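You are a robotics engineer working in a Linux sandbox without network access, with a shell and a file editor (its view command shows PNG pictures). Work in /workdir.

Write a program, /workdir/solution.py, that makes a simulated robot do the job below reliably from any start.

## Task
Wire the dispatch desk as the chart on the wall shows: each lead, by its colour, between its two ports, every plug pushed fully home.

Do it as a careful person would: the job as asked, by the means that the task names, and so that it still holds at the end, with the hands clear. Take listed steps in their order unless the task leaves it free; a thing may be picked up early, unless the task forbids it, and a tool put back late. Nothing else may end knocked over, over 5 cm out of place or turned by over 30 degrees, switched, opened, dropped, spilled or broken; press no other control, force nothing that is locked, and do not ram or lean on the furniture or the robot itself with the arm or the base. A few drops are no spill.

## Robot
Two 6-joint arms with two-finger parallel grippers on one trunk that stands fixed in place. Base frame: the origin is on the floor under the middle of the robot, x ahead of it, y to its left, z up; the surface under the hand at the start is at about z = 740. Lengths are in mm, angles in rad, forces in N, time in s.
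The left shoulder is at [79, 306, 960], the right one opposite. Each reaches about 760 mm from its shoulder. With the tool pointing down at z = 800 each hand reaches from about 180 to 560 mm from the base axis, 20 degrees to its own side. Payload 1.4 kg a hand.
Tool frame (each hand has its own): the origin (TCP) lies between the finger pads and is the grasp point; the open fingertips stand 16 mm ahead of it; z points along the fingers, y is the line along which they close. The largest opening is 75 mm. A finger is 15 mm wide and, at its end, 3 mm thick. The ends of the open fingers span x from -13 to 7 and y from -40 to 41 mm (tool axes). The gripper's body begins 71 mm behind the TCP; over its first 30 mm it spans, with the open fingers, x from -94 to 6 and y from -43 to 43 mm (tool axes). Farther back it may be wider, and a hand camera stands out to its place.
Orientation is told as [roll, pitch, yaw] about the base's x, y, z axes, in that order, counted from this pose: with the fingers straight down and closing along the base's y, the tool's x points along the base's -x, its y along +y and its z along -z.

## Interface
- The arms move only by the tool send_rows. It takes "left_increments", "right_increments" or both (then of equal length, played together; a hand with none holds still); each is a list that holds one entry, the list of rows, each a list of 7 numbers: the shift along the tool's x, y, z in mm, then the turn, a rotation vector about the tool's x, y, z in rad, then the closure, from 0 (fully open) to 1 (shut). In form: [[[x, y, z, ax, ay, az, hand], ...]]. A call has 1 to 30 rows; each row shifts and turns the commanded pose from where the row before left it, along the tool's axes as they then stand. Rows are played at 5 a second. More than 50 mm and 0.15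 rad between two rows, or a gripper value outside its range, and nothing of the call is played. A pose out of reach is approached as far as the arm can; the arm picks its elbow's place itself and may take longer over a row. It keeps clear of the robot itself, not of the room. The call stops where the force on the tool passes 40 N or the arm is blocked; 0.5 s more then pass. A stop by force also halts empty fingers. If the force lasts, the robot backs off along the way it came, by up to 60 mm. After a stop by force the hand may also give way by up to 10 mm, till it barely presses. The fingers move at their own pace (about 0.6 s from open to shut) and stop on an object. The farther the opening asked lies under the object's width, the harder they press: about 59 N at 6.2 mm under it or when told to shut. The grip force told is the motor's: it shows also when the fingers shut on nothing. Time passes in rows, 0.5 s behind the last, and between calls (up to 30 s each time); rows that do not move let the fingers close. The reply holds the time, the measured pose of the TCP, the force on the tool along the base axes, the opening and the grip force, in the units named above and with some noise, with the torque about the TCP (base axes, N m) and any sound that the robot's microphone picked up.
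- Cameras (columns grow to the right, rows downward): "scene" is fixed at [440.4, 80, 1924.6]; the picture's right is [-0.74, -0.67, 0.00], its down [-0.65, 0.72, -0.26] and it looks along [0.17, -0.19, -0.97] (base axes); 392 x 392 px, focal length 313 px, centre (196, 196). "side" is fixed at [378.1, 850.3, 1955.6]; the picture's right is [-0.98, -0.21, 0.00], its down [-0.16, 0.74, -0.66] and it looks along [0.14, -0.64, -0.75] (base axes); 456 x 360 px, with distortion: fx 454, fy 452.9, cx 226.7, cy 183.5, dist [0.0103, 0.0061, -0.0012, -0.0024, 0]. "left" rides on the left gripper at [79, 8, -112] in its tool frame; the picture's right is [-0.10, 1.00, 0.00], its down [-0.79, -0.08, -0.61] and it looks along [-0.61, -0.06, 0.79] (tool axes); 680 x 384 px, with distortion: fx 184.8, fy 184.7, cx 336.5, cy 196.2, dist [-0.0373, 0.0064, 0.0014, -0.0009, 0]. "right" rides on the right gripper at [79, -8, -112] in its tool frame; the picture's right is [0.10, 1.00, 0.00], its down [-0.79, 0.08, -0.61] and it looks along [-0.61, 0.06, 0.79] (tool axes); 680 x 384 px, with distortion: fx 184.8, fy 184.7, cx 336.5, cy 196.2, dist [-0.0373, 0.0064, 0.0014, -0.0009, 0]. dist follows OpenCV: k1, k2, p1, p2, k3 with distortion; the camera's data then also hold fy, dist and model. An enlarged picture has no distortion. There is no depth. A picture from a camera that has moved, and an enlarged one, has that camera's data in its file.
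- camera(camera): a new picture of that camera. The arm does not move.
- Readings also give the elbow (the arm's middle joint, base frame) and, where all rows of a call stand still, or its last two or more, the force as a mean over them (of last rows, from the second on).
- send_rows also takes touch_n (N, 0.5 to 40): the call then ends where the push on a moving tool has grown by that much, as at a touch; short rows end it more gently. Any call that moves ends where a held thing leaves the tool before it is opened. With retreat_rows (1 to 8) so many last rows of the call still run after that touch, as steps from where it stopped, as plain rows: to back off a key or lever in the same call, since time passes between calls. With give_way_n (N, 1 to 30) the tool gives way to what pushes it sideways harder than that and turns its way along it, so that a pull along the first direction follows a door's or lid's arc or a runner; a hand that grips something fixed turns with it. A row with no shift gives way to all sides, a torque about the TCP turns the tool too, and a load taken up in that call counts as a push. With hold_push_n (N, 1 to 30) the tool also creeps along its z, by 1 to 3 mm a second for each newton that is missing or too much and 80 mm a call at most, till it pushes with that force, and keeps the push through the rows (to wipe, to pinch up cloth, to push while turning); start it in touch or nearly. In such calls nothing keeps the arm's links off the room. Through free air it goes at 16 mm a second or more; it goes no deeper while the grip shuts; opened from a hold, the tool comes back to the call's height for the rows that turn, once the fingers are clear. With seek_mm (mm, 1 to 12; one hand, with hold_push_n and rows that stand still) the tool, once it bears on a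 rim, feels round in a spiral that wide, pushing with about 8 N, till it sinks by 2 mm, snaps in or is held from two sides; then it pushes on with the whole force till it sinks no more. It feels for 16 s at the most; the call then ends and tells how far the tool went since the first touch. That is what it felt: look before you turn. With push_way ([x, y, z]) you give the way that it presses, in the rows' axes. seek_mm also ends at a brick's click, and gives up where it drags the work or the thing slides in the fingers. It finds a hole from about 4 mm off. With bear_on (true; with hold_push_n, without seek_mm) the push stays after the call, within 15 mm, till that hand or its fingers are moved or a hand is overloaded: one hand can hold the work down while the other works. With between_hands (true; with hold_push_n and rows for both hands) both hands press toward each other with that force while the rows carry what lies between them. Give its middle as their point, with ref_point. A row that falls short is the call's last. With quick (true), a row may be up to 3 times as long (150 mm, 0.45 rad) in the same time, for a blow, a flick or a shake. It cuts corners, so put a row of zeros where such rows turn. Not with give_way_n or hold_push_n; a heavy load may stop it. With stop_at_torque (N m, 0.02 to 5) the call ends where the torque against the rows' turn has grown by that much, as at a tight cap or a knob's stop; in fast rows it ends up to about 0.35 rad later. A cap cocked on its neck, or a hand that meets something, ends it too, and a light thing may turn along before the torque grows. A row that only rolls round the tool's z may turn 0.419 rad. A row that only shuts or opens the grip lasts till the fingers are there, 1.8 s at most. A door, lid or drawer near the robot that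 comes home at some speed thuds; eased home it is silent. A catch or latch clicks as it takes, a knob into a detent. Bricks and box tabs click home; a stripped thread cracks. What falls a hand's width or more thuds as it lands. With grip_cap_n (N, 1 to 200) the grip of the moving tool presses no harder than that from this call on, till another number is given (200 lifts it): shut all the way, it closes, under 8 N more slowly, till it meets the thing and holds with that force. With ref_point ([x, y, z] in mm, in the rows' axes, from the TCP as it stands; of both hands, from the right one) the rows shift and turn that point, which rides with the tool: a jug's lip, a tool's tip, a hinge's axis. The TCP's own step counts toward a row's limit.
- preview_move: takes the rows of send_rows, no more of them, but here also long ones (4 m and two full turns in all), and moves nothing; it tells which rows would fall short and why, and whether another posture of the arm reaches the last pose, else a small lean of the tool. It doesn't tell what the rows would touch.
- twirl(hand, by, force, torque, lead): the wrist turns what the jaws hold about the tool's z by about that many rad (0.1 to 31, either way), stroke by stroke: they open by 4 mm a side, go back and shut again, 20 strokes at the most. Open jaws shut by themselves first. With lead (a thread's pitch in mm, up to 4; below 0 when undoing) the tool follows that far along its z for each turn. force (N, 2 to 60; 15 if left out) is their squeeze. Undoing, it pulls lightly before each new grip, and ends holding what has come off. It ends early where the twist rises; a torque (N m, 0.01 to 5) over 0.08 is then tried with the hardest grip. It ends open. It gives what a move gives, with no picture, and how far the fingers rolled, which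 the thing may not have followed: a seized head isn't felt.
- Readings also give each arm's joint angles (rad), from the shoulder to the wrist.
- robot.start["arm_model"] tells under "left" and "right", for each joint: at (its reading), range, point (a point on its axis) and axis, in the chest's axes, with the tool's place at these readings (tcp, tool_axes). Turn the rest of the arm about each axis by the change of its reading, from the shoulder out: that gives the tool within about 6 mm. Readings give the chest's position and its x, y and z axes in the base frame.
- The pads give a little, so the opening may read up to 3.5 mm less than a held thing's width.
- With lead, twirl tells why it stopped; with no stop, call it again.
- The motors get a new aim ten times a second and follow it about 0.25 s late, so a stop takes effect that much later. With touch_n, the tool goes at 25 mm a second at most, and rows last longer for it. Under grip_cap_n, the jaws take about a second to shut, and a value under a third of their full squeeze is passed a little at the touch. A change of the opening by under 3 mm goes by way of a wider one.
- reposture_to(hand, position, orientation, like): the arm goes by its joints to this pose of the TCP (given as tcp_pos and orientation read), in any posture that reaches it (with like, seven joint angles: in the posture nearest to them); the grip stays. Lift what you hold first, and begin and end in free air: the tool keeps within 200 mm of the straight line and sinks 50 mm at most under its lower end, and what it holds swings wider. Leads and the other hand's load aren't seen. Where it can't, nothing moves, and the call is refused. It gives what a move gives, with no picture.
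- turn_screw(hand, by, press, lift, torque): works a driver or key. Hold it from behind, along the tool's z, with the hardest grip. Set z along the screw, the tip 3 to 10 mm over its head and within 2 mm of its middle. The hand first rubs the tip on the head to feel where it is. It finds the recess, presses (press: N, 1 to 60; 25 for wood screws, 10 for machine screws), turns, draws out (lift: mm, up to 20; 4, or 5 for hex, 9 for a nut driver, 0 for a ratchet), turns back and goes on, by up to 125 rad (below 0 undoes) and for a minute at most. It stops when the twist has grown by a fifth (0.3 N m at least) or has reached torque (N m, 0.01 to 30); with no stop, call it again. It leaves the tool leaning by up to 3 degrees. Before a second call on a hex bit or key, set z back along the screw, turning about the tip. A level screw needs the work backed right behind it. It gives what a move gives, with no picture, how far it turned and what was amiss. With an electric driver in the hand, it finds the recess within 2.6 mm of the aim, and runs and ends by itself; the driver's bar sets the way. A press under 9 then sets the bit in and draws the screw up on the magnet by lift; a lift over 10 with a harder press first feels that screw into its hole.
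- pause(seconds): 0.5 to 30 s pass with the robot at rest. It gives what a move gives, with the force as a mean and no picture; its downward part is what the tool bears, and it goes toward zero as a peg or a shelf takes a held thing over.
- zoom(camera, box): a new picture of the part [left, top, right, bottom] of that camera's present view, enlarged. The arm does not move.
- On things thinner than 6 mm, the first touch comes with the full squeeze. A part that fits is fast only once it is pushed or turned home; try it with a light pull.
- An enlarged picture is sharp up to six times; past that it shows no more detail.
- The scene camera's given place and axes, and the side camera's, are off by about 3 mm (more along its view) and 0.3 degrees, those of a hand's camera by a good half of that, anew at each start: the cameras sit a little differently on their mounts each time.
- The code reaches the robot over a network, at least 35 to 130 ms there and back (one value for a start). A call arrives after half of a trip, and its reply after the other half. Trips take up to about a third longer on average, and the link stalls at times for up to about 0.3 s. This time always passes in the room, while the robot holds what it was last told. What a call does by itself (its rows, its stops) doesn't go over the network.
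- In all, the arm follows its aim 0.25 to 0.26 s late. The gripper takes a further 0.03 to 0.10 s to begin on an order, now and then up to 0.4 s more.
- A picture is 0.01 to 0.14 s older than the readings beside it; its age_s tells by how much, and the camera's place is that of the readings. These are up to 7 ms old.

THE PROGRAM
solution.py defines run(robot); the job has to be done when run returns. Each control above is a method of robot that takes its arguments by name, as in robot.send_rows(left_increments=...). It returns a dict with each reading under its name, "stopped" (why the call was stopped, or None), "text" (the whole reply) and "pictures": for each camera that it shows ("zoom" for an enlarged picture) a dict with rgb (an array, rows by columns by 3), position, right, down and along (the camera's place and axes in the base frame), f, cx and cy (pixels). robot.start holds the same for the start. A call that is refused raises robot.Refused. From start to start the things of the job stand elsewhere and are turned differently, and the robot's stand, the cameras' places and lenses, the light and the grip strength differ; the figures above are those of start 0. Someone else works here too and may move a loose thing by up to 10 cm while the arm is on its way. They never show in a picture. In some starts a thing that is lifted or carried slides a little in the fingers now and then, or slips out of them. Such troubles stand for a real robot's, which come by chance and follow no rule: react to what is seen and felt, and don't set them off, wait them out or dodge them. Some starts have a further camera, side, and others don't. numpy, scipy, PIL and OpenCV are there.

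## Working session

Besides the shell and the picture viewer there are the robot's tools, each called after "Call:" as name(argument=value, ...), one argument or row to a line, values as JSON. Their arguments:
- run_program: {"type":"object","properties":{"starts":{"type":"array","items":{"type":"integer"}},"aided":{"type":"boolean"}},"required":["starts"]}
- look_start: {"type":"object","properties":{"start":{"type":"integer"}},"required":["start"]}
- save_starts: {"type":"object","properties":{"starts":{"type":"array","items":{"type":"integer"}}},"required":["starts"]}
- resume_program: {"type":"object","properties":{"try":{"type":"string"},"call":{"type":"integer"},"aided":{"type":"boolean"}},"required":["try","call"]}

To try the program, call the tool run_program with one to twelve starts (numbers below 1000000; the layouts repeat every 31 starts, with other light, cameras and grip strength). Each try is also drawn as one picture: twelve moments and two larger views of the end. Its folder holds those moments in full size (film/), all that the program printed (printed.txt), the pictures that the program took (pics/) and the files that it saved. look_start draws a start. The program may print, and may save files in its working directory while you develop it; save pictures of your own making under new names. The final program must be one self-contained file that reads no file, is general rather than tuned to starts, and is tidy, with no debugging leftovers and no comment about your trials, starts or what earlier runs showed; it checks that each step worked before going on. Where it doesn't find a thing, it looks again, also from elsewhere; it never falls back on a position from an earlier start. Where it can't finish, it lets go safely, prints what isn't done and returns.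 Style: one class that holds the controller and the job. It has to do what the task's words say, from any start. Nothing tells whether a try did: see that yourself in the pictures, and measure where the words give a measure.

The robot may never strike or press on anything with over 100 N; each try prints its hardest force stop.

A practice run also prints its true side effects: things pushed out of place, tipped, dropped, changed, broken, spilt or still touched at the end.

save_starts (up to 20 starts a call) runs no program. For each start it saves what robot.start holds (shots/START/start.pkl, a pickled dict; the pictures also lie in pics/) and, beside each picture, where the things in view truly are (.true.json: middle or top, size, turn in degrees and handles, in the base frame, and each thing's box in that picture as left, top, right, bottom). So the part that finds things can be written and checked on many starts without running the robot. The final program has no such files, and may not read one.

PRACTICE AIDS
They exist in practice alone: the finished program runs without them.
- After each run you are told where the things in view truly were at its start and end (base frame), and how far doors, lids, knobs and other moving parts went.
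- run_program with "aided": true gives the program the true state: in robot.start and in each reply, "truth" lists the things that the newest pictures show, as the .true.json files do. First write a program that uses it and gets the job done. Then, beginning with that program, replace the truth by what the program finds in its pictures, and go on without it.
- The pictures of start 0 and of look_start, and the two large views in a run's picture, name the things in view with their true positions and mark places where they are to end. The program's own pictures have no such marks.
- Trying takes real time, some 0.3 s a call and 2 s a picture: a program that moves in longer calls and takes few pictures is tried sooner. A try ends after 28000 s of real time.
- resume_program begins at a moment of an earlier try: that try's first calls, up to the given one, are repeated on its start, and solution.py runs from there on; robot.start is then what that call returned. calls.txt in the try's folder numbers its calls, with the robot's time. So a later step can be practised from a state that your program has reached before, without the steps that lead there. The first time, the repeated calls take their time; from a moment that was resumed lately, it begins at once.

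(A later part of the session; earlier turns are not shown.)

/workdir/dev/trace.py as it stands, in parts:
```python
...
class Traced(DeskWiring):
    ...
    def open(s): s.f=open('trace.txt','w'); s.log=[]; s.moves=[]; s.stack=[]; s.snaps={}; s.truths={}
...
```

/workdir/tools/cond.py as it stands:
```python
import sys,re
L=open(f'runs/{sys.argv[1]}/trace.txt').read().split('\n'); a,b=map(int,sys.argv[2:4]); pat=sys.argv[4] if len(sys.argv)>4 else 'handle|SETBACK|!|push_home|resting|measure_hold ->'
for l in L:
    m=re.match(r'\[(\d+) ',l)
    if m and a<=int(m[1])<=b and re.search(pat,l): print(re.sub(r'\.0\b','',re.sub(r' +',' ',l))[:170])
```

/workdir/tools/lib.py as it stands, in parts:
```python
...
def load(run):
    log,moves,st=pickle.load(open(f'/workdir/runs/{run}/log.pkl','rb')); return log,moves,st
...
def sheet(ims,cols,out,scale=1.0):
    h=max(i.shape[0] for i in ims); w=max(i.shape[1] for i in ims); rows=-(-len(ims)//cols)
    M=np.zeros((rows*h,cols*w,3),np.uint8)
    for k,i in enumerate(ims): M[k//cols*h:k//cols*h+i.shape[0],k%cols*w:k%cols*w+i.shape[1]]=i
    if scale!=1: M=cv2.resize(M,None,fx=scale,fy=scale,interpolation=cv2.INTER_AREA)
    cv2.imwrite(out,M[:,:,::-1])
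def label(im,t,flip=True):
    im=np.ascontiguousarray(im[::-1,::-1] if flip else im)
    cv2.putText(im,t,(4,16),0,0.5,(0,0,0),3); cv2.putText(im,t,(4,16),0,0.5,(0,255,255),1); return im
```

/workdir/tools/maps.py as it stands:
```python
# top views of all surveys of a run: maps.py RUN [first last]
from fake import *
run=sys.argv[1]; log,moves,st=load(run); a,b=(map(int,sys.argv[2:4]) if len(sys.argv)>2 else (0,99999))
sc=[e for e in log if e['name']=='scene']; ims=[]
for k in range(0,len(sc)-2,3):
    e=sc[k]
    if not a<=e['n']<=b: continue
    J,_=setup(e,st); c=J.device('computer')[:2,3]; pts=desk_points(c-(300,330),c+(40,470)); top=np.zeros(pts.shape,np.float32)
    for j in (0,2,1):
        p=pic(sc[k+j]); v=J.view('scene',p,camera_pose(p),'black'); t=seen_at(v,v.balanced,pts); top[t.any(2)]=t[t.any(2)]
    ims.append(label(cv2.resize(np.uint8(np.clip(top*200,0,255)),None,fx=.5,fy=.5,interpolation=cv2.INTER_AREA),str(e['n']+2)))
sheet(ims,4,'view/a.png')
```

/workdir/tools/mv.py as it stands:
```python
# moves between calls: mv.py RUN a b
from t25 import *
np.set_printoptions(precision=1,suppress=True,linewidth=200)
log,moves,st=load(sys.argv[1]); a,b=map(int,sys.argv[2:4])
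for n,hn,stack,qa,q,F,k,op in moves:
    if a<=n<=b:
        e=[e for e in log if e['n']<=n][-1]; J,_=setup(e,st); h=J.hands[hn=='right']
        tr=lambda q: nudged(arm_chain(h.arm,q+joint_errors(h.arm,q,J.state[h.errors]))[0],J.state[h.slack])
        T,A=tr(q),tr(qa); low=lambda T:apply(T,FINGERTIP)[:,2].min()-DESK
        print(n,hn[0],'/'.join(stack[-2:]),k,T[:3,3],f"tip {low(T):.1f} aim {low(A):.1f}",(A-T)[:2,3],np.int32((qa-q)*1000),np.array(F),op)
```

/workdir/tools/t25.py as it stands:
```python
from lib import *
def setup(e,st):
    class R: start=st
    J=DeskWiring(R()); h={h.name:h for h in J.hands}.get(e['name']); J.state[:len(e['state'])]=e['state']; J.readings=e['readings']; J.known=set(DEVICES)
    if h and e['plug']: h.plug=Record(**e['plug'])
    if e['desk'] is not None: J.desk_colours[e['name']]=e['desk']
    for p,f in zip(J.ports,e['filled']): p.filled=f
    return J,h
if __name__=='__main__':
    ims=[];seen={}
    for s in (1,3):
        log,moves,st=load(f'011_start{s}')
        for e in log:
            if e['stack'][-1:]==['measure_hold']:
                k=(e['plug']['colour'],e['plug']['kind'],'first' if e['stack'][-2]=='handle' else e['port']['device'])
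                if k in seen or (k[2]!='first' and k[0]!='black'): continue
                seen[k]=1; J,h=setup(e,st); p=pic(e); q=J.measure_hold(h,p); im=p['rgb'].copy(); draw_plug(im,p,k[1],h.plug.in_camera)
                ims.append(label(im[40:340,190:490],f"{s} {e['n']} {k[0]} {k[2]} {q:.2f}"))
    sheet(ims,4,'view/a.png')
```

Call:
run_program(
  starts=[4,5,6,7],
  aided=true,
)

```text
start 4: the program ran to its end; ended at 902 s after 586 calls; force stops 0; side effects: green lead a is still touched; picture: runs/016_start4/film.png
truly, at the start (base frame, mm): white lead middle [364.0, -45.0, 744.0]; white plug middle [378.0, 98.0, 745.0], turned -13.0 degrees; white plug middle [390.0, -185.0, 747.0], turned -159.0 degrees; red lead middle [343.0, -202.0, 745.0]; red plug middle [445.0, -72.0, 746.0], turned -56.0 degrees; red plug middle [303.0, -370.0, 746.0], turned 175.0 degrees; yellow lead middle [376.0, -160.0, 743.0]; yellow plug middle [376.0, -12.0, 746.0], turned 0.0 degrees; yellow plug middle [376.0, -307.0, 746.0], turned -180.0 degrees; black lead middle [464.0, -134.0, 743.0]; black plug middle [463.0, 52.0, 746.0], turned 0.0 degrees; black plug middle [462.0, -320.0, 746.0], turned 180.0 degrees; green lead middle [315.0, -48.0, 742.0]; green plug middle [360.0, 197.0, 745.0], turned -8.0 degrees; green plug middle [280.0, -294.0, 745.0], turned -176.0 degrees; brown order box left inner wall middle [395.0, -480.0, 741.0], turned to -0.0 degrees (shut 90.0, open 0.0)
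truly, at the end (base frame, mm): white lead middle [428.0, -248.0, 766.0]; white plug middle [502.0, -212.0, 779.0], turned -94.0 degrees; white plug middle [497.0, -317.0, 780.0], turned -93.0 degrees; red lead middle [408.0, 113.0, 764.0]; red plug middle [497.0, 152.0, 780.0], turned -90.0 degrees; red plug middle [506.0, 71.0, 780.0], turned -91.0 degrees; yellow lead middle [436.0, -84.0, 772.0]; yellow plug middle [506.0, -20.0, 780.0], turned -90.0 degrees; yellow plug middle [506.0, -86.0, 780.0], turned -87.0 degrees; black lead middle [449.0, -79.0, 763.0]; black plug middle [505.0, 25.0, 781.0], turned -89.0 degrees; black plug middle [506.0, -129.0, 780.0], turned 91.0 degrees; green lead middle [327.0, -23.0, 747.0]; green plug middle [405.0, 207.0, 770.0], turned -29.0 degrees; green plug middle [281.0, -267.0, 745.0], turned 172.0 degrees; thermal printer middle [602.0, 182.0, 808.0], turned -90.0 degrees
truly, parts that move: brown order box left inner wall turns from 90 (shut) to 0 (open) degrees: -0 at the start, -0 to -0 on the way, -0 at the end; brown order box left front ear turns from 90 (shut) to 0 (open) degrees: -0 at the start, -0 to -0 on the way, -0 at the end
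time cap

start 5: the program ran to its end; ended at 873 s after 609 calls; force stops 0; side effects: none; picture: runs/016_start5/film.png
truly, at the start (base frame, mm): white lead middle [254.0, -72.0, 743.0]; white plug middle [250.0, 74.0, 745.0], turned 2.0 degrees; white plug middle [250.0, -216.0, 745.0], turned 176.0 degrees; red lead middle [275.0, -124.0, 743.0]; red plug middle [291.0, 51.0, 746.0], turned -5.0 degrees; red plug middle [259.0, -298.0, 746.0], turned 170.0 degrees; yellow lead middle [326.0, -110.0, 743.0]; yellow plug middle [326.0, 38.0, 746.0], turned 0.0 degrees; yellow plug middle [326.0, -257.0, 746.0], turned -180.0 degrees; black lead middle [360.0, -112.0, 743.0]; black plug middle [357.0, 74.0, 746.0], turned 1.0 degrees; black plug middle [360.0, -298.0, 746.0], turned -179.0 degrees; green lead middle [398.0, -111.0, 742.0]; green plug middle [402.0, 138.0, 745.0], turned -1.0 degrees; green plug middle [395.0, -361.0, 745.0], turned 179.0 degrees; small computer middle [545.0, -100.0, 776.0], turned -90.0 degrees
truly, at the end (base frame, mm): white lead middle [378.0, -211.0, 775.0]; white plug middle [455.0, -164.0, 781.0], turned -90.0 degrees; white plug middle [454.0, -265.0, 780.0], turned -90.0 degrees; red lead middle [353.0, 153.0, 763.0]; red plug middle [437.0, 197.0, 780.0], turned -84.0 degrees; red plug middle [456.0, 120.0, 780.0], turned -90.0 degrees; yellow lead middle [376.0, -1.0, 770.0]; yellow plug middle [457.0, 30.0, 780.0], turned -90.0 degrees; yellow plug middle [458.0, -35.0, 780.0], turned -89.0 degrees; black lead middle [371.0, -7.0, 763.0]; black plug middle [456.0, 75.0, 781.0], turned -89.0 degrees; black plug middle [456.0, -78.0, 780.0], turned -90.0 degrees; green lead middle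 [358.0, 61.0, 756.0]; green plug middle [429.0, 256.0, 780.0], turned -81.0 degrees; green plug middle [455.0, -120.0, 780.0], turned -92.0 degrees; brown order box left front ear middle [276.0, -493.0, 741.0], turned to -0.0 degrees (shut 90.0, open 0.0)
truly, parts that move: brown order box left front ear turns from 90 (shut) to 0 (open) degrees: -0 at the start, -0 to -0 on the way, -0 at the end; brown order box left inner wall turns from 90 (shut) to 0 (open) degrees: -0 at the start, -0 to -0 on the way, -0 at the end

start 6: the program ran to its end; ended at 903 s after 613 calls; force stops 0; side effects: green lead b is still touched; yellow lead is still touched; picture: runs/016_start6/film.png
truly, at the start (base frame, mm): white lead middle [240.0, -80.0, 743.0]; white plug middle [242.0, 66.0, 745.0], turned -1.0 degrees; white plug middle [239.0, -224.0, 745.0], turned 179.0 degrees; red lead middle [393.0, -74.0, 744.0]; red plug middle [356.0, 96.0, 746.0], turned 4.0 degrees; red plug middle [459.0, -237.0, 746.0], turned -153.0 degrees; yellow lead middle [326.0, -160.0, 743.0]; yellow plug middle [325.0, -13.0, 746.0], turned 2.0 degrees; yellow plug middle [326.0, -307.0, 746.0], turned 180.0 degrees; black lead middle [363.0, -179.0, 743.0]; black plug middle [338.0, 5.0, 746.0], turned 14.0 degrees; black plug middle [367.0, -364.0, 746.0], turned -180.0 degrees; green lead middle [419.0, -213.0, 742.0]; green plug middle [406.0, 36.0, 745.0], turned 3.0 degrees; green plug middle [429.0, -463.0, 745.0], turned -177.0 degrees; brown order box left inner wall middle [345.0, -480.0, 741.0], turned to -0.0 degrees (shut 90.0, open 0.0)
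truly, at the end (base frame, mm): white lead middle [240.0, -80.0, 743.0]; white plug middle [242.0, 66.0, 745.0], turned -1.0 degrees; white plug middle [239.0, -224.0, 745.0], turned 179.0 degrees; red lead middle [323.0, 40.0, 753.0]; red plug middle [444.0, 136.0, 780.0], turned -71.0 degrees; red plug middle [318.0, -112.0, 746.0], turned -151.0 degrees; yellow lead middle [382.0, -85.0, 772.0]; yellow plug middle [452.0, -21.0, 779.0], turned -86.0 degrees; yellow plug middle [457.0, -87.0, 780.0], turned -87.0 degrees; black lead middle [384.0, -68.0, 762.0]; black plug middle [456.0, 24.0, 780.0], turned 91.0 degrees; black plug middle [456.0, -129.0, 779.0], turned -89.0 degrees; green lead middle [298.0, 39.0, 754.0]; green plug middle [423.0, 192.0, 780.0], turned -71.0 degrees; green plug middle [380.0, -70.0, 769.0], turned -70.0 degrees; small computer middle [545.0, -150.0, 776.0], turned -90.0 degrees
truly, parts that move: brown order box left inner wall turns from 90 (shut) to 0 (open) degrees: -0 at the start, -0 to -0 on the way, -0 at the end; brown order box left front ear turns from 90 (shut) to 0 (open) degrees: -0 at the start, -0 to -0 on the way, -0 at the end
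Setback: the fingers did not close on the black plug.
Setback: the fingers did not close on the red plug.
time cap

start 7: the program ran to its end; ended at 900 s after 602 calls; force stops 0; side effects: red lead b is still touched; picture: runs/016_start7/film.png
truly, at the start (base frame, mm): white lead middle [244.0, 1.0, 743.0]; white plug middle [244.0, 146.0, 745.0], turned 0.0 degrees; white plug middle [244.0, -144.0, 745.0], turned -180.0 degrees; red lead middle [268.0, 45.0, 743.0]; red plug middle [258.0, 221.0, 746.0], turned 4.0 degrees; red plug middle [279.0, -130.0, 746.0], turned -176.0 degrees; yellow lead middle [326.0, -60.0, 743.0]; yellow plug middle [326.0, 87.0, 746.0], turned 0.0 degrees; yellow plug middle [326.0, -207.0, 746.0], turned 180.0 degrees; black lead middle [360.0, -40.0, 743.0]; black plug middle [361.0, 146.0, 746.0], turned -1.0 degrees; black plug middle [357.0, -226.0, 746.0], turned 179.0 degrees; green lead middle [395.0, -27.0, 742.0]; green plug middle [374.0, 222.0, 745.0], turned 5.0 degrees; green plug middle [417.0, -276.0, 745.0], turned -175.0 degrees; postal scale middle [550.0, -215.0, 780.0], turned -90.0 degrees
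truly, at the end (base frame, mm): white lead middle [378.0, -162.0, 775.0]; white plug middle [455.0, -115.0, 781.0], turned -89.0 degrees; white plug middle [454.0, -215.0, 780.0], turned -89.0 degrees; red lead middle [354.0, 217.0, 765.0]; red plug middle [456.0, 245.0, 780.0], turned -91.0 degrees; red plug middle [437.0, 170.0, 782.0], turned -90.0 degrees; yellow lead middle [376.0, 47.0, 771.0]; yellow plug middle [457.0, 80.0, 780.0], turned -90.0 degrees; yellow plug middle [457.0, 14.0, 780.0], turned -89.0 degrees; black lead middle [363.0, 50.0, 760.0]; black plug middle [456.0, 125.0, 780.0], turned -89.0 degrees; black plug middle [456.0, -29.0, 780.0], turned -90.0 degrees; green lead middle [370.0, 117.0, 765.0]; green plug middle [454.0, 305.0, 780.0], turned -89.0 degrees; green plug middle [455.0, -71.0, 780.0], turned -91.0 degrees; thermal printer middle [560.0, 275.0, 808.0], turned -90.0 degrees
truly, parts that move: brown order box left front ear turns from 90 (shut) to 0 (open) degrees: -0 at the start, -0 to -0 on the way, -0 at the end; brown order box left inner wall turns from 90 (shut) to 0 (open) degrees: -0 at the start, -0 to -0 on the way, -0 at the end
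Setback: the green plug did not go into the printer.
time cap
```

```bash
cd /workdir && cp -r src old/src016 && cat > tools/story.py <<'EOF'
# one line per step
import sys,re
for run in sys.argv[1:]:
    print(run); line=''
    for l in open(f'runs/{run}/trace.txt'):
        m=re.match(r'\[(\d+) (\d+)\]\s*(.*)',l)
        if not m: continue
        n,t,r=m.groups(); r=re.sub(r'\.0\b','',re.sub(r' +',' ',r))
        if r.startswith(('handle','tug ','inspect','find_devices')) and not r.startswith('inspect ->'):
            if line: print(line)
            r=re.sub(r"[\[\]\(\)',]|\.(?!\d)",'',r).replace('right','R').replace('left','L').replace('CROWDED','CR')
            line=f"{n}/{t} "+re.sub(' +',' ',r[7:] if r.startswith('handle') else r[:24])+':'
        elif r.startswith('look_at_lying'): w=r.split(); a=re.findall(r'\[([^\]]*)\]',r)[1].replace('.','').split(); line+=f" h{w[3][1:]}"+(f"(p{a[1]} r{a[2]})" if max(abs(int(a[1])),abs(int(a[2])))>12 else '')
        elif r.startswith('grip -> 0 '): line+=' w'+r.split()[3]
        elif r.startswith('descend'): line+=' d'+r.split()[2]
        elif r.startswith('measure_hold'): line+=' m'+r.split()[2][:3]
        elif r.startswith('look_at_port'): line+='.' if 'True' in r[:22] else '?'
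        elif r.startswith('look_at_fingers') and 'False' in r: line+=' f?'
        elif r.startswith('push_home'): line+=' OK' if 'True' in r else ' MISS'
        elif r.startswith('back_out -> False'): line+=' HELD'
        elif r.startswith('resting'): line+=' LAY'+re.sub(r'[\[\]\.]|cpu.*','',r[16:]).replace('  ',' ')
        elif r.startswith('search_by_hand'): line+=' BYHAND'
        elif r.startswith('SETBACK'): line+=' !!'+r[8:45]
        elif r.startswith('!') and 'snap' not in r: line+=' '+r[:60]
    print(line)
EOF
python tools/story.py 016_start4 016_start5 016_start6 016_start7
```

```text
016_start4
28/88 find_devices -> 512.2 17:
31/88 yellow power R 40 0 19 0 10 0 372 -19 91: h.97 d0.6 w13.2 m1.8.. m2.1. OK
71/140 yellow computer L 46 0 19 0 10 6 362 -244 -95: h.96 d-1.5 w13.2 m1.9.. m1.9. OK
114/200 black power R 40 0 23 0 10 139 460 47 90: h.82 d-3.3 w10.3 m1.4.. m1.5... OK
171/275 black computer R -20 0 7 0 10 136 456 -292 -103: h.91 d-1 w10.6 LAY 372 -237 746 -60 0 0  d1.2
196/314 black computer L 46 0 19 0 10 32 362 -271 -97: h.89 d-1.4 w10.6 m1.6.. m0.3 OK
232/369 white scale R 0 0 14 0 10 115 401 -179 -88: h.94 d-0.5 w13 LAY 383 -203 745 -60 0 0  d-1.2
257/412 white scale R 0 0 14 0 10 115 384 -207 -87: h.99 d-0.4 w13 LAY 383 -322 745 -80 0 0  d-1.4
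282/453 white scale R 40 0 19 0 10 0 385 -323 -83: h.96 d0.5 w12.7 m1.8.. m1.3 OK
316/502 white computer R 40 0 19 0 6 CR 55 385 -81 118: h.61(p13 r0) h.93(p19 r2) d-0.8 d0.4 w15.8 m1.4.. m1.1 MISS HELD
373/577 red printer R 20 0 23 -14 6 CR 371 442 -64 81: h.99(p23 r5) h.99(p24 r-2) d-2.8 d0.8 w10.6 LAY 415 35 746 40 0 0  d-3.5
410/632 red printer L 20 0 14 0 10 115 417 45 66: h.99 d-1.2 w10.6 LAY 393 86 746 40 0 0  d-0.1
436/676 red printer L 20 0 14 0 10 115 392 89 67: h.99 d-0.6 w10.6 LAY 383 137 746 40 0 0  d-0.9
461/717 red printer L 40 0 19 0 10 0 379 139 44: h.98 d-0.2 w10.6 m1.7.. m2.0. OK
501/769 red power L 20 0 23 0 6 CR 149 387 -131 -83: h d-1.9 d0 w10.6 LAY 383 -50 746 -80 0 0  d-2.1
534/822 red power L 40 0 19 0 10 0 383 -52 -57: h.98 d-1.2 w10.6 m1.8.. m1.9. OK
574/876 green printer L 0 0 14 0 10 115 357 195 82: h.99 d-1 w13.2 LAY 404 205 745 60 0 0 
016_start5
30/95 find_devices -> 439.9 23:
33/95 yellow power R 40 0 19 0 10 0 321 40 91: h.97 d0.2 w13.1 m1.9.. m2.1. OK
74/149 yellow computer L 40 0 19 0 10 1 290 -170 -102: f? h.98 d-0.4 w13.1 m2.0.. m2.1.. OK
123/213 green printer R 40 0 23 0 10 134 398 143 89: h.98 d-2.1 w13 LAY 366 197 745 60 0 0  d-2
153/260 green printer L 40 0 19 0 6 6 366 194 64: f? h.99 d-2.6 w12.8 m2.1.. m2.1. OK
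194/316 green computer L 40 0 19 0 6 CR 104 372 -182 -75: h.98 d-1.7 d0.9 w15.7 m2.2.. m1.9. MISS m1.9.. m1.9... MISS m1.9.. m1.9. OK
321/462 black power R 40 0 19 0 10 0 353 80 91: h.79 d-0.3 w10.6 m1.3.. m1.1 OK
356/514 black computer L 40 0 19 0 10 0 356 -235 -85: h.91 d0.7 w10.6 m1.6.. m0.4 OK
391/565 red printer R 20 0 14 0 10 115 284 56 83: h.98 d0.7 w10.6 LAY 365 130 746 40 0 0  d-2.3
418/609 red printer L 40 0 19 0 10 1 364 130 41: h.99 d-0.9 w10.6 m1.6.. m1.8 OK
455/658 red power L 40 0 23 0 6 36 264 -71 -100: h.94 d5.1 w10.6 m2.. m1.9. OK
494/712 white scale R 0 0 14 0 10 115 242 -213 -94: h.99 d-0.2 w13 LAY 321 -244 745 -60 0 0  d-1.9
518/753 white scale R 40 0 19 0 10 0 316 -239 -61: h.98 d-0.2 w12.8 m1.6.. m1.9.. OK
566/814 white computer R 40 0 19 0 10 0 251 -77 116: h.89(p16 r1) h.88 d0.5 w15.8 m1.7.. m2.1. OK
016_start6
29/91 find_devices -> 440.4 16:
32/91 green printer R 40 0 19 0 10 8 397 35 93: h.98 d-3.5 w12.6 m1.8.. m1.8... OK
93/170 black power R 20 0 7 0 6 CR 172 328 3 103: h.76(p19 r-0) h.68 d-1.6 d5.5 w0 !!the fingers did not close on the blac
120/211 green computer R 40 0 19 0 10 0 402 -265 -75: h.99 d-1 w15.6 m2.1.. m1.6. OK
159/262 red printer R 20 0 19 0 6 CR 144 327 94 96: h.71(p18 r-2) h.63 d-1.5 d7 w0 !!the fingers did not close on the red 
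185/303 black computer R 40 0 19 0 10 0 354 -366 -90: h.87 d0.1 w10.5 m1.5.. m0.5. OK BYHAND
236/386 tug black 393 -155 745.: d0.2 w2.7
253/412 black power R 20 0 7 0 6 CR 171 307 17 73: h.75 d-0 d0.6 w10.5 LAY 362 0 746 80 0 0  d-1.4
283/460 black power R 40 0 19 0 10 0 358 1 52: h.87 d0.5 w10.2 m1.1.. m0.9. MISS m0.7.. m0.9 OK
341/532 yellow power R 40 0 19 0 10 0 284 17 112: h.96 d0.8 w13.2 m2.. m2.0. OK
381/587 yellow computer L 40 0 19 0 10 0 309 -234 -92: h.93 d-1.5 w13.2 m2.1.. m2.1 OK
418/641 red printer R 40 0 19 0 10 2 303 92 103: h.98 d0.1 w10.2 m1.8.. m1.8. OK
457/697 red power R 20 0 23 0 6 CR 155 373 -173 -75: h.81(p17 r-2) h.81 d1.1 d-0.1 w10.2 LAY 307 -102 746 -60 0 0  ! ['heard: pop'] d2.4
491/750 inspect green printer:.
493/754 inspect red printer:.
495/756 inspect black power:.
497/759 inspect yellow power:.
500/770 inspect yellow computer:.
502/773 inspect black computer:.
504/775 inspect green computer:.
510/781 green computer R 40 0 19 0 10 0 380 -70 20: h.82 d-0.4 w15.9 m1.6.. m1.5. MISS m1.6.. m1.3.. MISS m1.7.. m1.2.. MISS LAY 373 -68 745 20 0 0 
016_start7
28/88 find_devices -> 484.2 26:
31/88 yellow power R 40 0 19 0 10 0 334 94 91: h.98 d-1.7 w13 m1.8.. m2.0. OK
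73/146 yellow computer L 40 0 19 0 10 0 310 -116 -100: h.99 d-0.1 w13 m2.0.. m2.1.. OK
120/208 black power R 40 0 19 0 10 0 369 154 89: h.84 d-2.1 w10.4 m1.4.. m1.3... MISS m1.2.. m1.3. OK
202/312 black computer L 40 0 19 0 10 0 351 -162 -77: h.91 d-0.9 w10.4 m1.2.. m0.5.. OK
254/381 green printer L 0 0 14 0 10 115 381 230 95: h.87 d-2 w13 LAY 357 276 745 60 0 0  d-2.6
280/424 green printer L 40 0 19 0 10 0 351 287 68: h.98 d-1.8 w12.7 m2.1.. m1.8.. LAY 357 293 745 60 0 0  d1 !!the green plug did not go into the pr
327/494 green printer L 40 0 19 0 10 0 351 307 45: h.95 d-1.6 w12.7 m2.1.. m2.2 OK
361/543 green computer L 40 0 19 0 10 0 395 -111 -71: h h d-0.6 w15.6 m2.1.. m1.9... OK
419/618 white scale L 20 0 14 0 10 115 251 -138 -90: h.95 h.96 d1 w13 LAY 356 -165 745 -40 0 0  d-1.2
447/666 white scale R 40 0 19 0 10 0 352 -153 -43: h.98 d-0.5 w12.7 m1.7.. m1.4 OK
481/715 white computer R 40 0 19 0 6 7 262 -28 120: h.84(p19 r3) h.81 d-0.7 w15.6 m1.6.. m2.1 OK
518/772 red printer L 0 0 14 0 10 115 264 228 93: h.9 d-0.8 w10.4 LAY 323 260 746 60 0 0  d-0.5
542/813 red printer L 40 0 19 0 10 0 317 271 61: h.99 d-1.5 w10.1 m1.5.. m1.8. OK
582/867 red power L 40 0 19 0 10 0 282 -4 -101: h.96 h.97 d0.5 w10.4 m1.9. LAY 301 5 746 -120 0 0 
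```

```bash
cd /workdir; python tools/maps.py 016_start6; python tools/cond.py 016_start4 355 370 'aim ->|feed|press'; python tools/cond.py 016_start5 225 320 'aim ->|feed|F 13|F 21|push_home'
```

```text
[355 560] press -> F 11 [11.8 -0.7 -4.1] [ 0.1 -0.5 -0.1] [-9.3, -0.5, 4] TRUE [499, -215, 775] yaw 1 tilt 102 dev [595, -150] 0 
[356 560] press -> F 13 [13. -0.9 -3.9] [ 0.1 -0.5 -0.1] [-9.5, -0.1, 5.2] TRUE [500, -215, 775] yaw 1 tilt 102 dev [595, -150] 0 
[357 561] press -> F 15 [13.6 -0.8 -4.1] [ 0. -0.6 -0.1] [-13.4, 0.1, 7.7] TRUE [501, -215, 775] yaw 1 tilt 103 dev [595, -150] 0 
[358 562] press -> F 17 [14.3 -1.1 -4.6] [ 0. -0.5 -0.2] [-16, -0.7, 10.9] TRUE [502, -214, 775] yaw 1 tilt 102 dev [595, -150] 0 
[359 563] press -> F 19 [15.1 -1.1 -4.6] [-0.1 -0.3 -0.2] [-14.3, -0.3, 12.1] TRUE [502, -214, 775] yaw 1 tilt 102 dev [595, -150] 0 
[360 564] press -> F 21 [15.5 -1.3 -4.9] [ 0. -0.3 0. ] [-16.5, 0.7, 15.8] TRUE [503, -215, 775] yaw 1 tilt 102 dev [595, -150] 0 
[361 564] press -> F 0 [13.7 0.1 -4.5] [0.4 0.1 0.4] [-0.5, 0.9, 1.6] TRUE [503, -214, 775] yaw 1 tilt 102 dev [595, -150] 0 
[362 565] press -> F -2 [13.6 0.8 -4.2] [0.3 0.1 0.4] [3.6, 1.5, -1.1] TRUE [503, -214, 775] yaw 1 tilt 102 dev [595, -150] 0 
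[363 566] press -> F -3.5 [12.8 2.4 -4.1] [0.3 0.1 0.6] [4.4, 0.6, -1.6] TRUE [503, -214, 775] yaw 1 tilt 102 dev [595, -150] 0 
[364 567] press -> F -5 [12.4 2.6 -4.5] [0.1 0.2 0.4] [3.2, -0.1, -4.4] TRUE [503, -214, 775] yaw 1 tilt 102 dev [595, -150] 0 
[365 568] press -> F -6.5 [12.2 3. -4.4] [-0. 0. 0.3] [5.6, -1, -5.1] TRUE [503, -214, 775] yaw 1 tilt 102 dev [595, -150] 0 
[366 568] press -> F -8 [11.9 3.4 -4.3] [-0. 0. 0.2] [7.2, 0, -5.4] TRUE [503, -214, 775] yaw 0 tilt 102 dev [595, -150] 0 
[367 569] press -> F 0 [13. 1.8 -4.4] [-0.1 -0.1 0. ] [0, 0.5, 0] TRUE [503, -214, 775] yaw 0 tilt 102 dev [595, -150] 0 
[238 372] aim -> [0. 0. 0.4] [-3.8 0.2 1.8] [-0.4, 0.6, -0.2] TRUE [440, -121, 783] yaw -1 tilt 90 cpu 1.3
[240 375] feed -> [ 2.4 -1.8 2.2] [-1.8, 1.3, 0.3] TRUE [447, -124, 783] yaw 0 tilt 90 dev [545, -100] 0 
[244 378] push_home -> False 
[281 417] aim -> [0. 0. 1.] [-3.6 0.5 -0.7] [0.1, -1.6, 0.2] TRUE [441, -122, 780] yaw 1 tilt 91 cpu 2.3
[284 421] feed -> [ 3.3 -2.5 3.4] [-0.6, -0.6, 0.1] TRUE [447, -125, 784] yaw 0 tilt 91 dev [545, -100] 0 
[288 424] press -> F 13 [ 6.1 1.6 -3. ] [-0.1 -0.5 0. ] [-10, -2, 6.7] TRUE [447, -125, 779] yaw 0 tilt 91 dev [545, -100] 0 
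[289 425] push_home -> False 
[307 444] aim -> [ 0. 0. -1.3] [-3.4 -0.2 -0.1] [-0.5, 1.9, -0.9] TRUE [441, -122, 780] yaw 1 tilt 90 cpu 1.4
[310 448] feed -> [ 3.6 0.4 -1.8] [0.1, -2.8, 1.3] TRUE [447, -122, 778] yaw 2 tilt 91 dev [545, -100] 0 
[314 451] press -> F 13 [14.4 4.6 -2.2] [-0.2 -1.2 0.3] [-10.5, -2.8, 6.7] TRUE [455, -121, 779] yaw 1 tilt 92 dev [545, -100] 0 
[315 452] push_home -> True 
```

View /workdir/view/a.png

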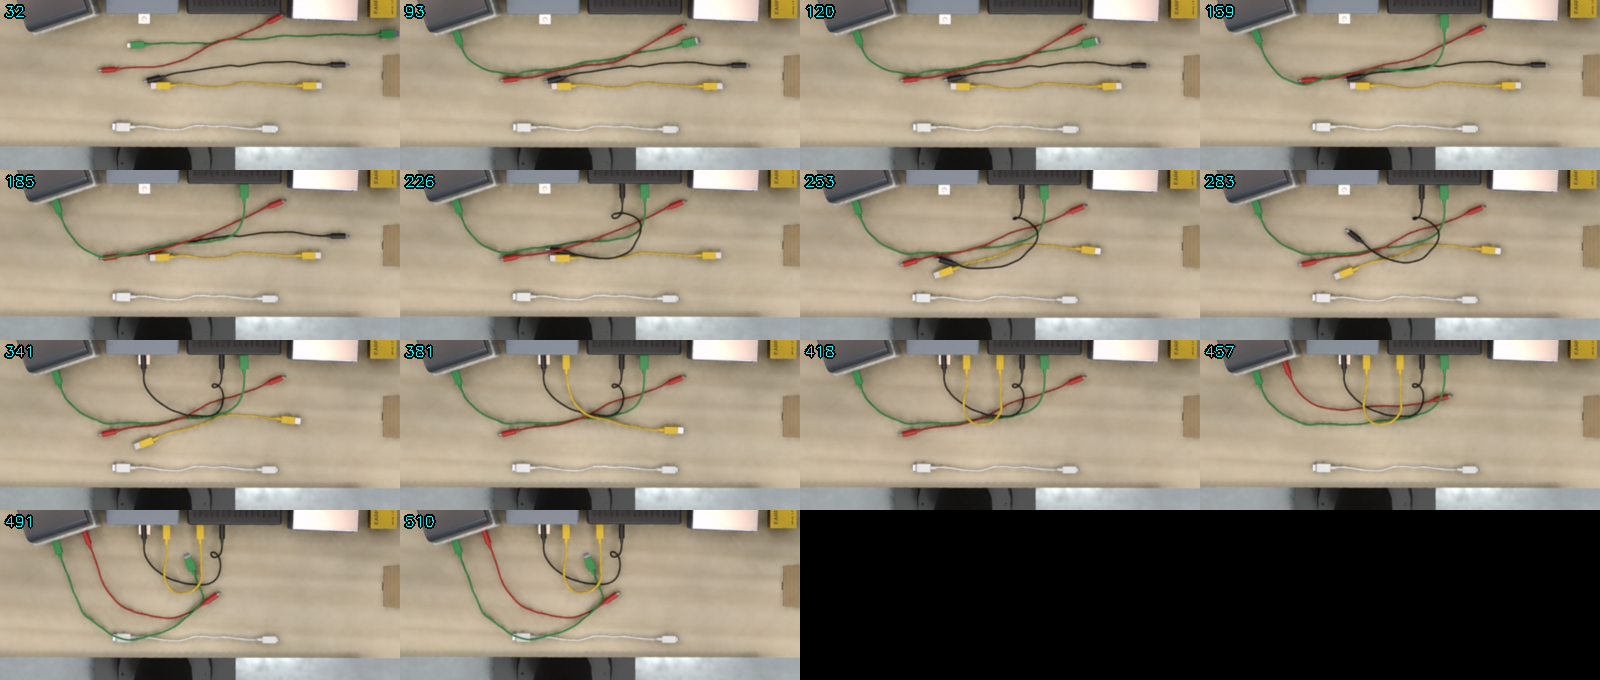

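```bash
cd /workdir && cat > tools/t45.py <<'EOF'
from t25 import *
W,H=260,200; rows=[]
for run,hn in [a.split(':') for a in sys.argv[1:]]:
    log,moves,st=load(run); prev=None; ims=[np.full((H,W,3),255,np.uint8) for _ in range(6)]
    for im in ims:
        for k in range(-30,31,10): cv2.line(im,(W//2+4*k,0),(W//2+4*k,H),(200,200,200)); cv2.line(im,(0,H//2-4*k),(W,H//2-4*k),(200,200,200))
    for n,name,stack,qa,q,F,k,op in moves:
        if name!=hn: continue
        if 'aim' in stack:
            for j in range(6): cv2.circle(ims[j],(int(W/2+4000*(qa-prev)[j]),int(H/2-4000*(q-prev)[j])),1,(255,0,0) if k<=2 else (0,0,255),-1)
        prev=q
    rows+=[label(im,f'{run[-1]}{hn[0]} j{j}',False) for j,im in enumerate(ims)]
sheet(rows,6,'view/a.png')
EOF
python tools/t45.py 016_start5:left 016_start5:right 016_start6:right 016_start7:left 016_start4:right; python tools/mv.py 016_start5 250 284 | cut -c1-110
```

```text
251 l bring/travel 5 [382.2 -88.6 813.8] tip 56.4 aim 59.6 [-0.4  0.1] [ -2 -11  11  -8  -6  -1] [ 1.1 -1.8  0
253 l bring/steer 5 [ 402.  -120.1  811.7] tip 54.5 aim 51.9 [-0.9 -0.5] [-2  7 -3  1 -2  0] [-0.2  1.5 -0.1] 
254 l aim/steer 5 [ 408.6 -119.8  801.9] tip 44.6 aim 41.5 [ 2.9 -0.2] [  5  19 -26  14   2  -1] [-2.2  5.6 -0
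255 l aim/steer 4 [ 420.6 -120.4  799.7] tip 42.5 aim 38.8 [1.6 0.5] [  4  13 -13   5   6   1] [-0.5  1.8  0. 
256 l aim/steer 2 [ 422.7 -120.3  798.6] tip 41.3 aim 37.4 [1.3 0.8] [  1  14 -12   5  -3  -1] [ 0.9 -1.6 -0.4
258 l aim/steer 4 [ 416.8 -116.1  793.3] tip 36.0 aim 38.5 [-0.6 -1.7] [ -4   0  -7   7  -8 -11] [ 2.2 -3.1 -0
259 l aim/steer 3 [ 421.5 -117.5  798.7] tip 41.5 aim 42.7 [-0.4 -3.1] [ -3   3 -11   3   0  -3] [ 0.3 -0.3  0
260 l aim/steer 2 [ 421.6 -119.6  799.3] tip 42.1 aim 40.8 [ 2.1 -2.4] [  2  15 -25   9   6   0] [-0.5  0.9 -0
261 l aim/steer 3 [ 424.9 -123.6  799.3] tip 42.0 aim 38.0 [2.4 2.3] [ 6  9 -4  0  3  5] [-3.3  5.5  0.9] 15.7
262 l aim/steer 3 [ 426.1 -118.4  795. ] tip 37.7 aim 35.1 [1.9 1.7] [ 4  6 -2 -2  1  4] [ 0.  -1.5  0.1] 15.7
263 l aim/steer 2 [ 426.  -118.6  794.2] tip 36.9 aim 36.4 [2.  1.4] [ 4  2 -3  0  1  5] [ 0.1 -0.4  0.4] 15.7
264 l aim/steer 2 [ 426.4 -118.   794. ] tip 36.7 aim 38.5 [1.8 0.4] [ 3  0 -7  5  1  4] [-2.2  3.5 -1.3] 15.7
266 l aim/steer 5 [ 417.5 -116.2  799.1] tip 41.8 aim 44.6 [-0.5 -2.2] [ -5   4 -18  17 -10 -11] [ 1.9 -2.4 -0
267 l aim/steer 3 [ 422.3 -121.5  806.3] tip 49.1 aim 43.6 [-0.7  0.4] [-1 14 -6  3 -2 -4] [-0.4  2.2  0. ] 15
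268 l aim/steer 4 [ 423.1 -119.2  796.5] tip 39.3 aim 34.6 [0.8 0.6] [ 3 13 -9  2  4  0] [-0.6  1.   0.3] 15.7
269 l aim/steer 2 [ 424.1 -118.8  796.8] tip 39.5 aim 35.2 [2.3 0.2] [  4  15 -12   0   2   5] [-0.4  2.2 -0.9
270 l aim/steer 2 [ 425.9 -119.2  796.5] tip 39.2 aim 35.3 [2.5 0.3] [  3  16 -16   4   0   0] [-1.1  0.8  0.3
271 l aim/steer 2 [ 426.7 -118.3  796.6] tip 39.3 aim 35.7 [ 2.2 -0.6] [  2  20 -27  14  -1  -6] [-0.9  1.8  0
272 l aim/steer 2 [ 427.1 -120.1  798.2] tip 40.9 aim 36.0 [1.7 0.3] [  2  18 -16   6  -1  -6] [-0.4  1.5 -0.5
274 l aim/steer 5 [ 415.3 -116.7  791.3] tip 34.0 aim 37.9 [ 1.1 -2.4] [ -2   0 -12   7  -6  -7] [ 1.  -1.   0
275 l aim/steer 4 [ 421.2 -121.4  800.5] tip 43.2 aim 44.8 [ 1.5 -0.3] [  1   2 -10   6  -2  -2] [-0.5  0.  -0
276 l aim/steer 3 [ 424.2 -121.1  802.1] tip 44.8 aim 41.6 [1.4 1.3] [ 3  8 -4  0  1  3] [-2.2  2.1 -0.7] 15.7
277 l aim/steer 3 [ 426.5 -119.3  799.6] tip 42.3 aim 36.6 [0.1 1.1] [ 0 15 -8  4 -1 -3] [-1.5  0.1 -0.5] 15.7
278 l aim/steer 2 [ 425.4 -119.5  796.4] tip 39.1 aim 34.0 [0.4 1.2] [ 1 13 -7  3 -2 -3] [ 2.8 -4.6 -0.9] 15.7
279 l aim/steer 2 [ 426.3 -118.   794.8] tip 37.5 aim 34.5 [ 0.  -0.3] [ 0 10 -8  2 -2 -2] [ 2.9 -4.8 -0.2] 15
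280 l aim/steer 2 [ 425.9 -119.3  794.4] tip 37.1 aim 36.5 [ 0.3 -0.5] [  0   7 -13  10  -2  -2] [ 0.1 -1.6  0
282 l handle/feed 3 [ 431.  -122.   799.2] tip 41.9 aim 37.5 [1.  1.7] [  1  13 -10   7  -5   0] [-0.8  1.3 -0
283 l handle/feed 3 [ 432.8 -122.2  798.7] tip 41.4 aim 37.2 [2.1 2. ] [ 4 10 -2 -4 -1  6] [-0.4  1.9  0. ] 15
284 l handle/feed 3 [ 433.1 -122.   798.5] tip 41.2 aim 37.2 [4.9 1.9] [  8  14 -10  -4  -1   2] [-0.6 -0.6  0
```

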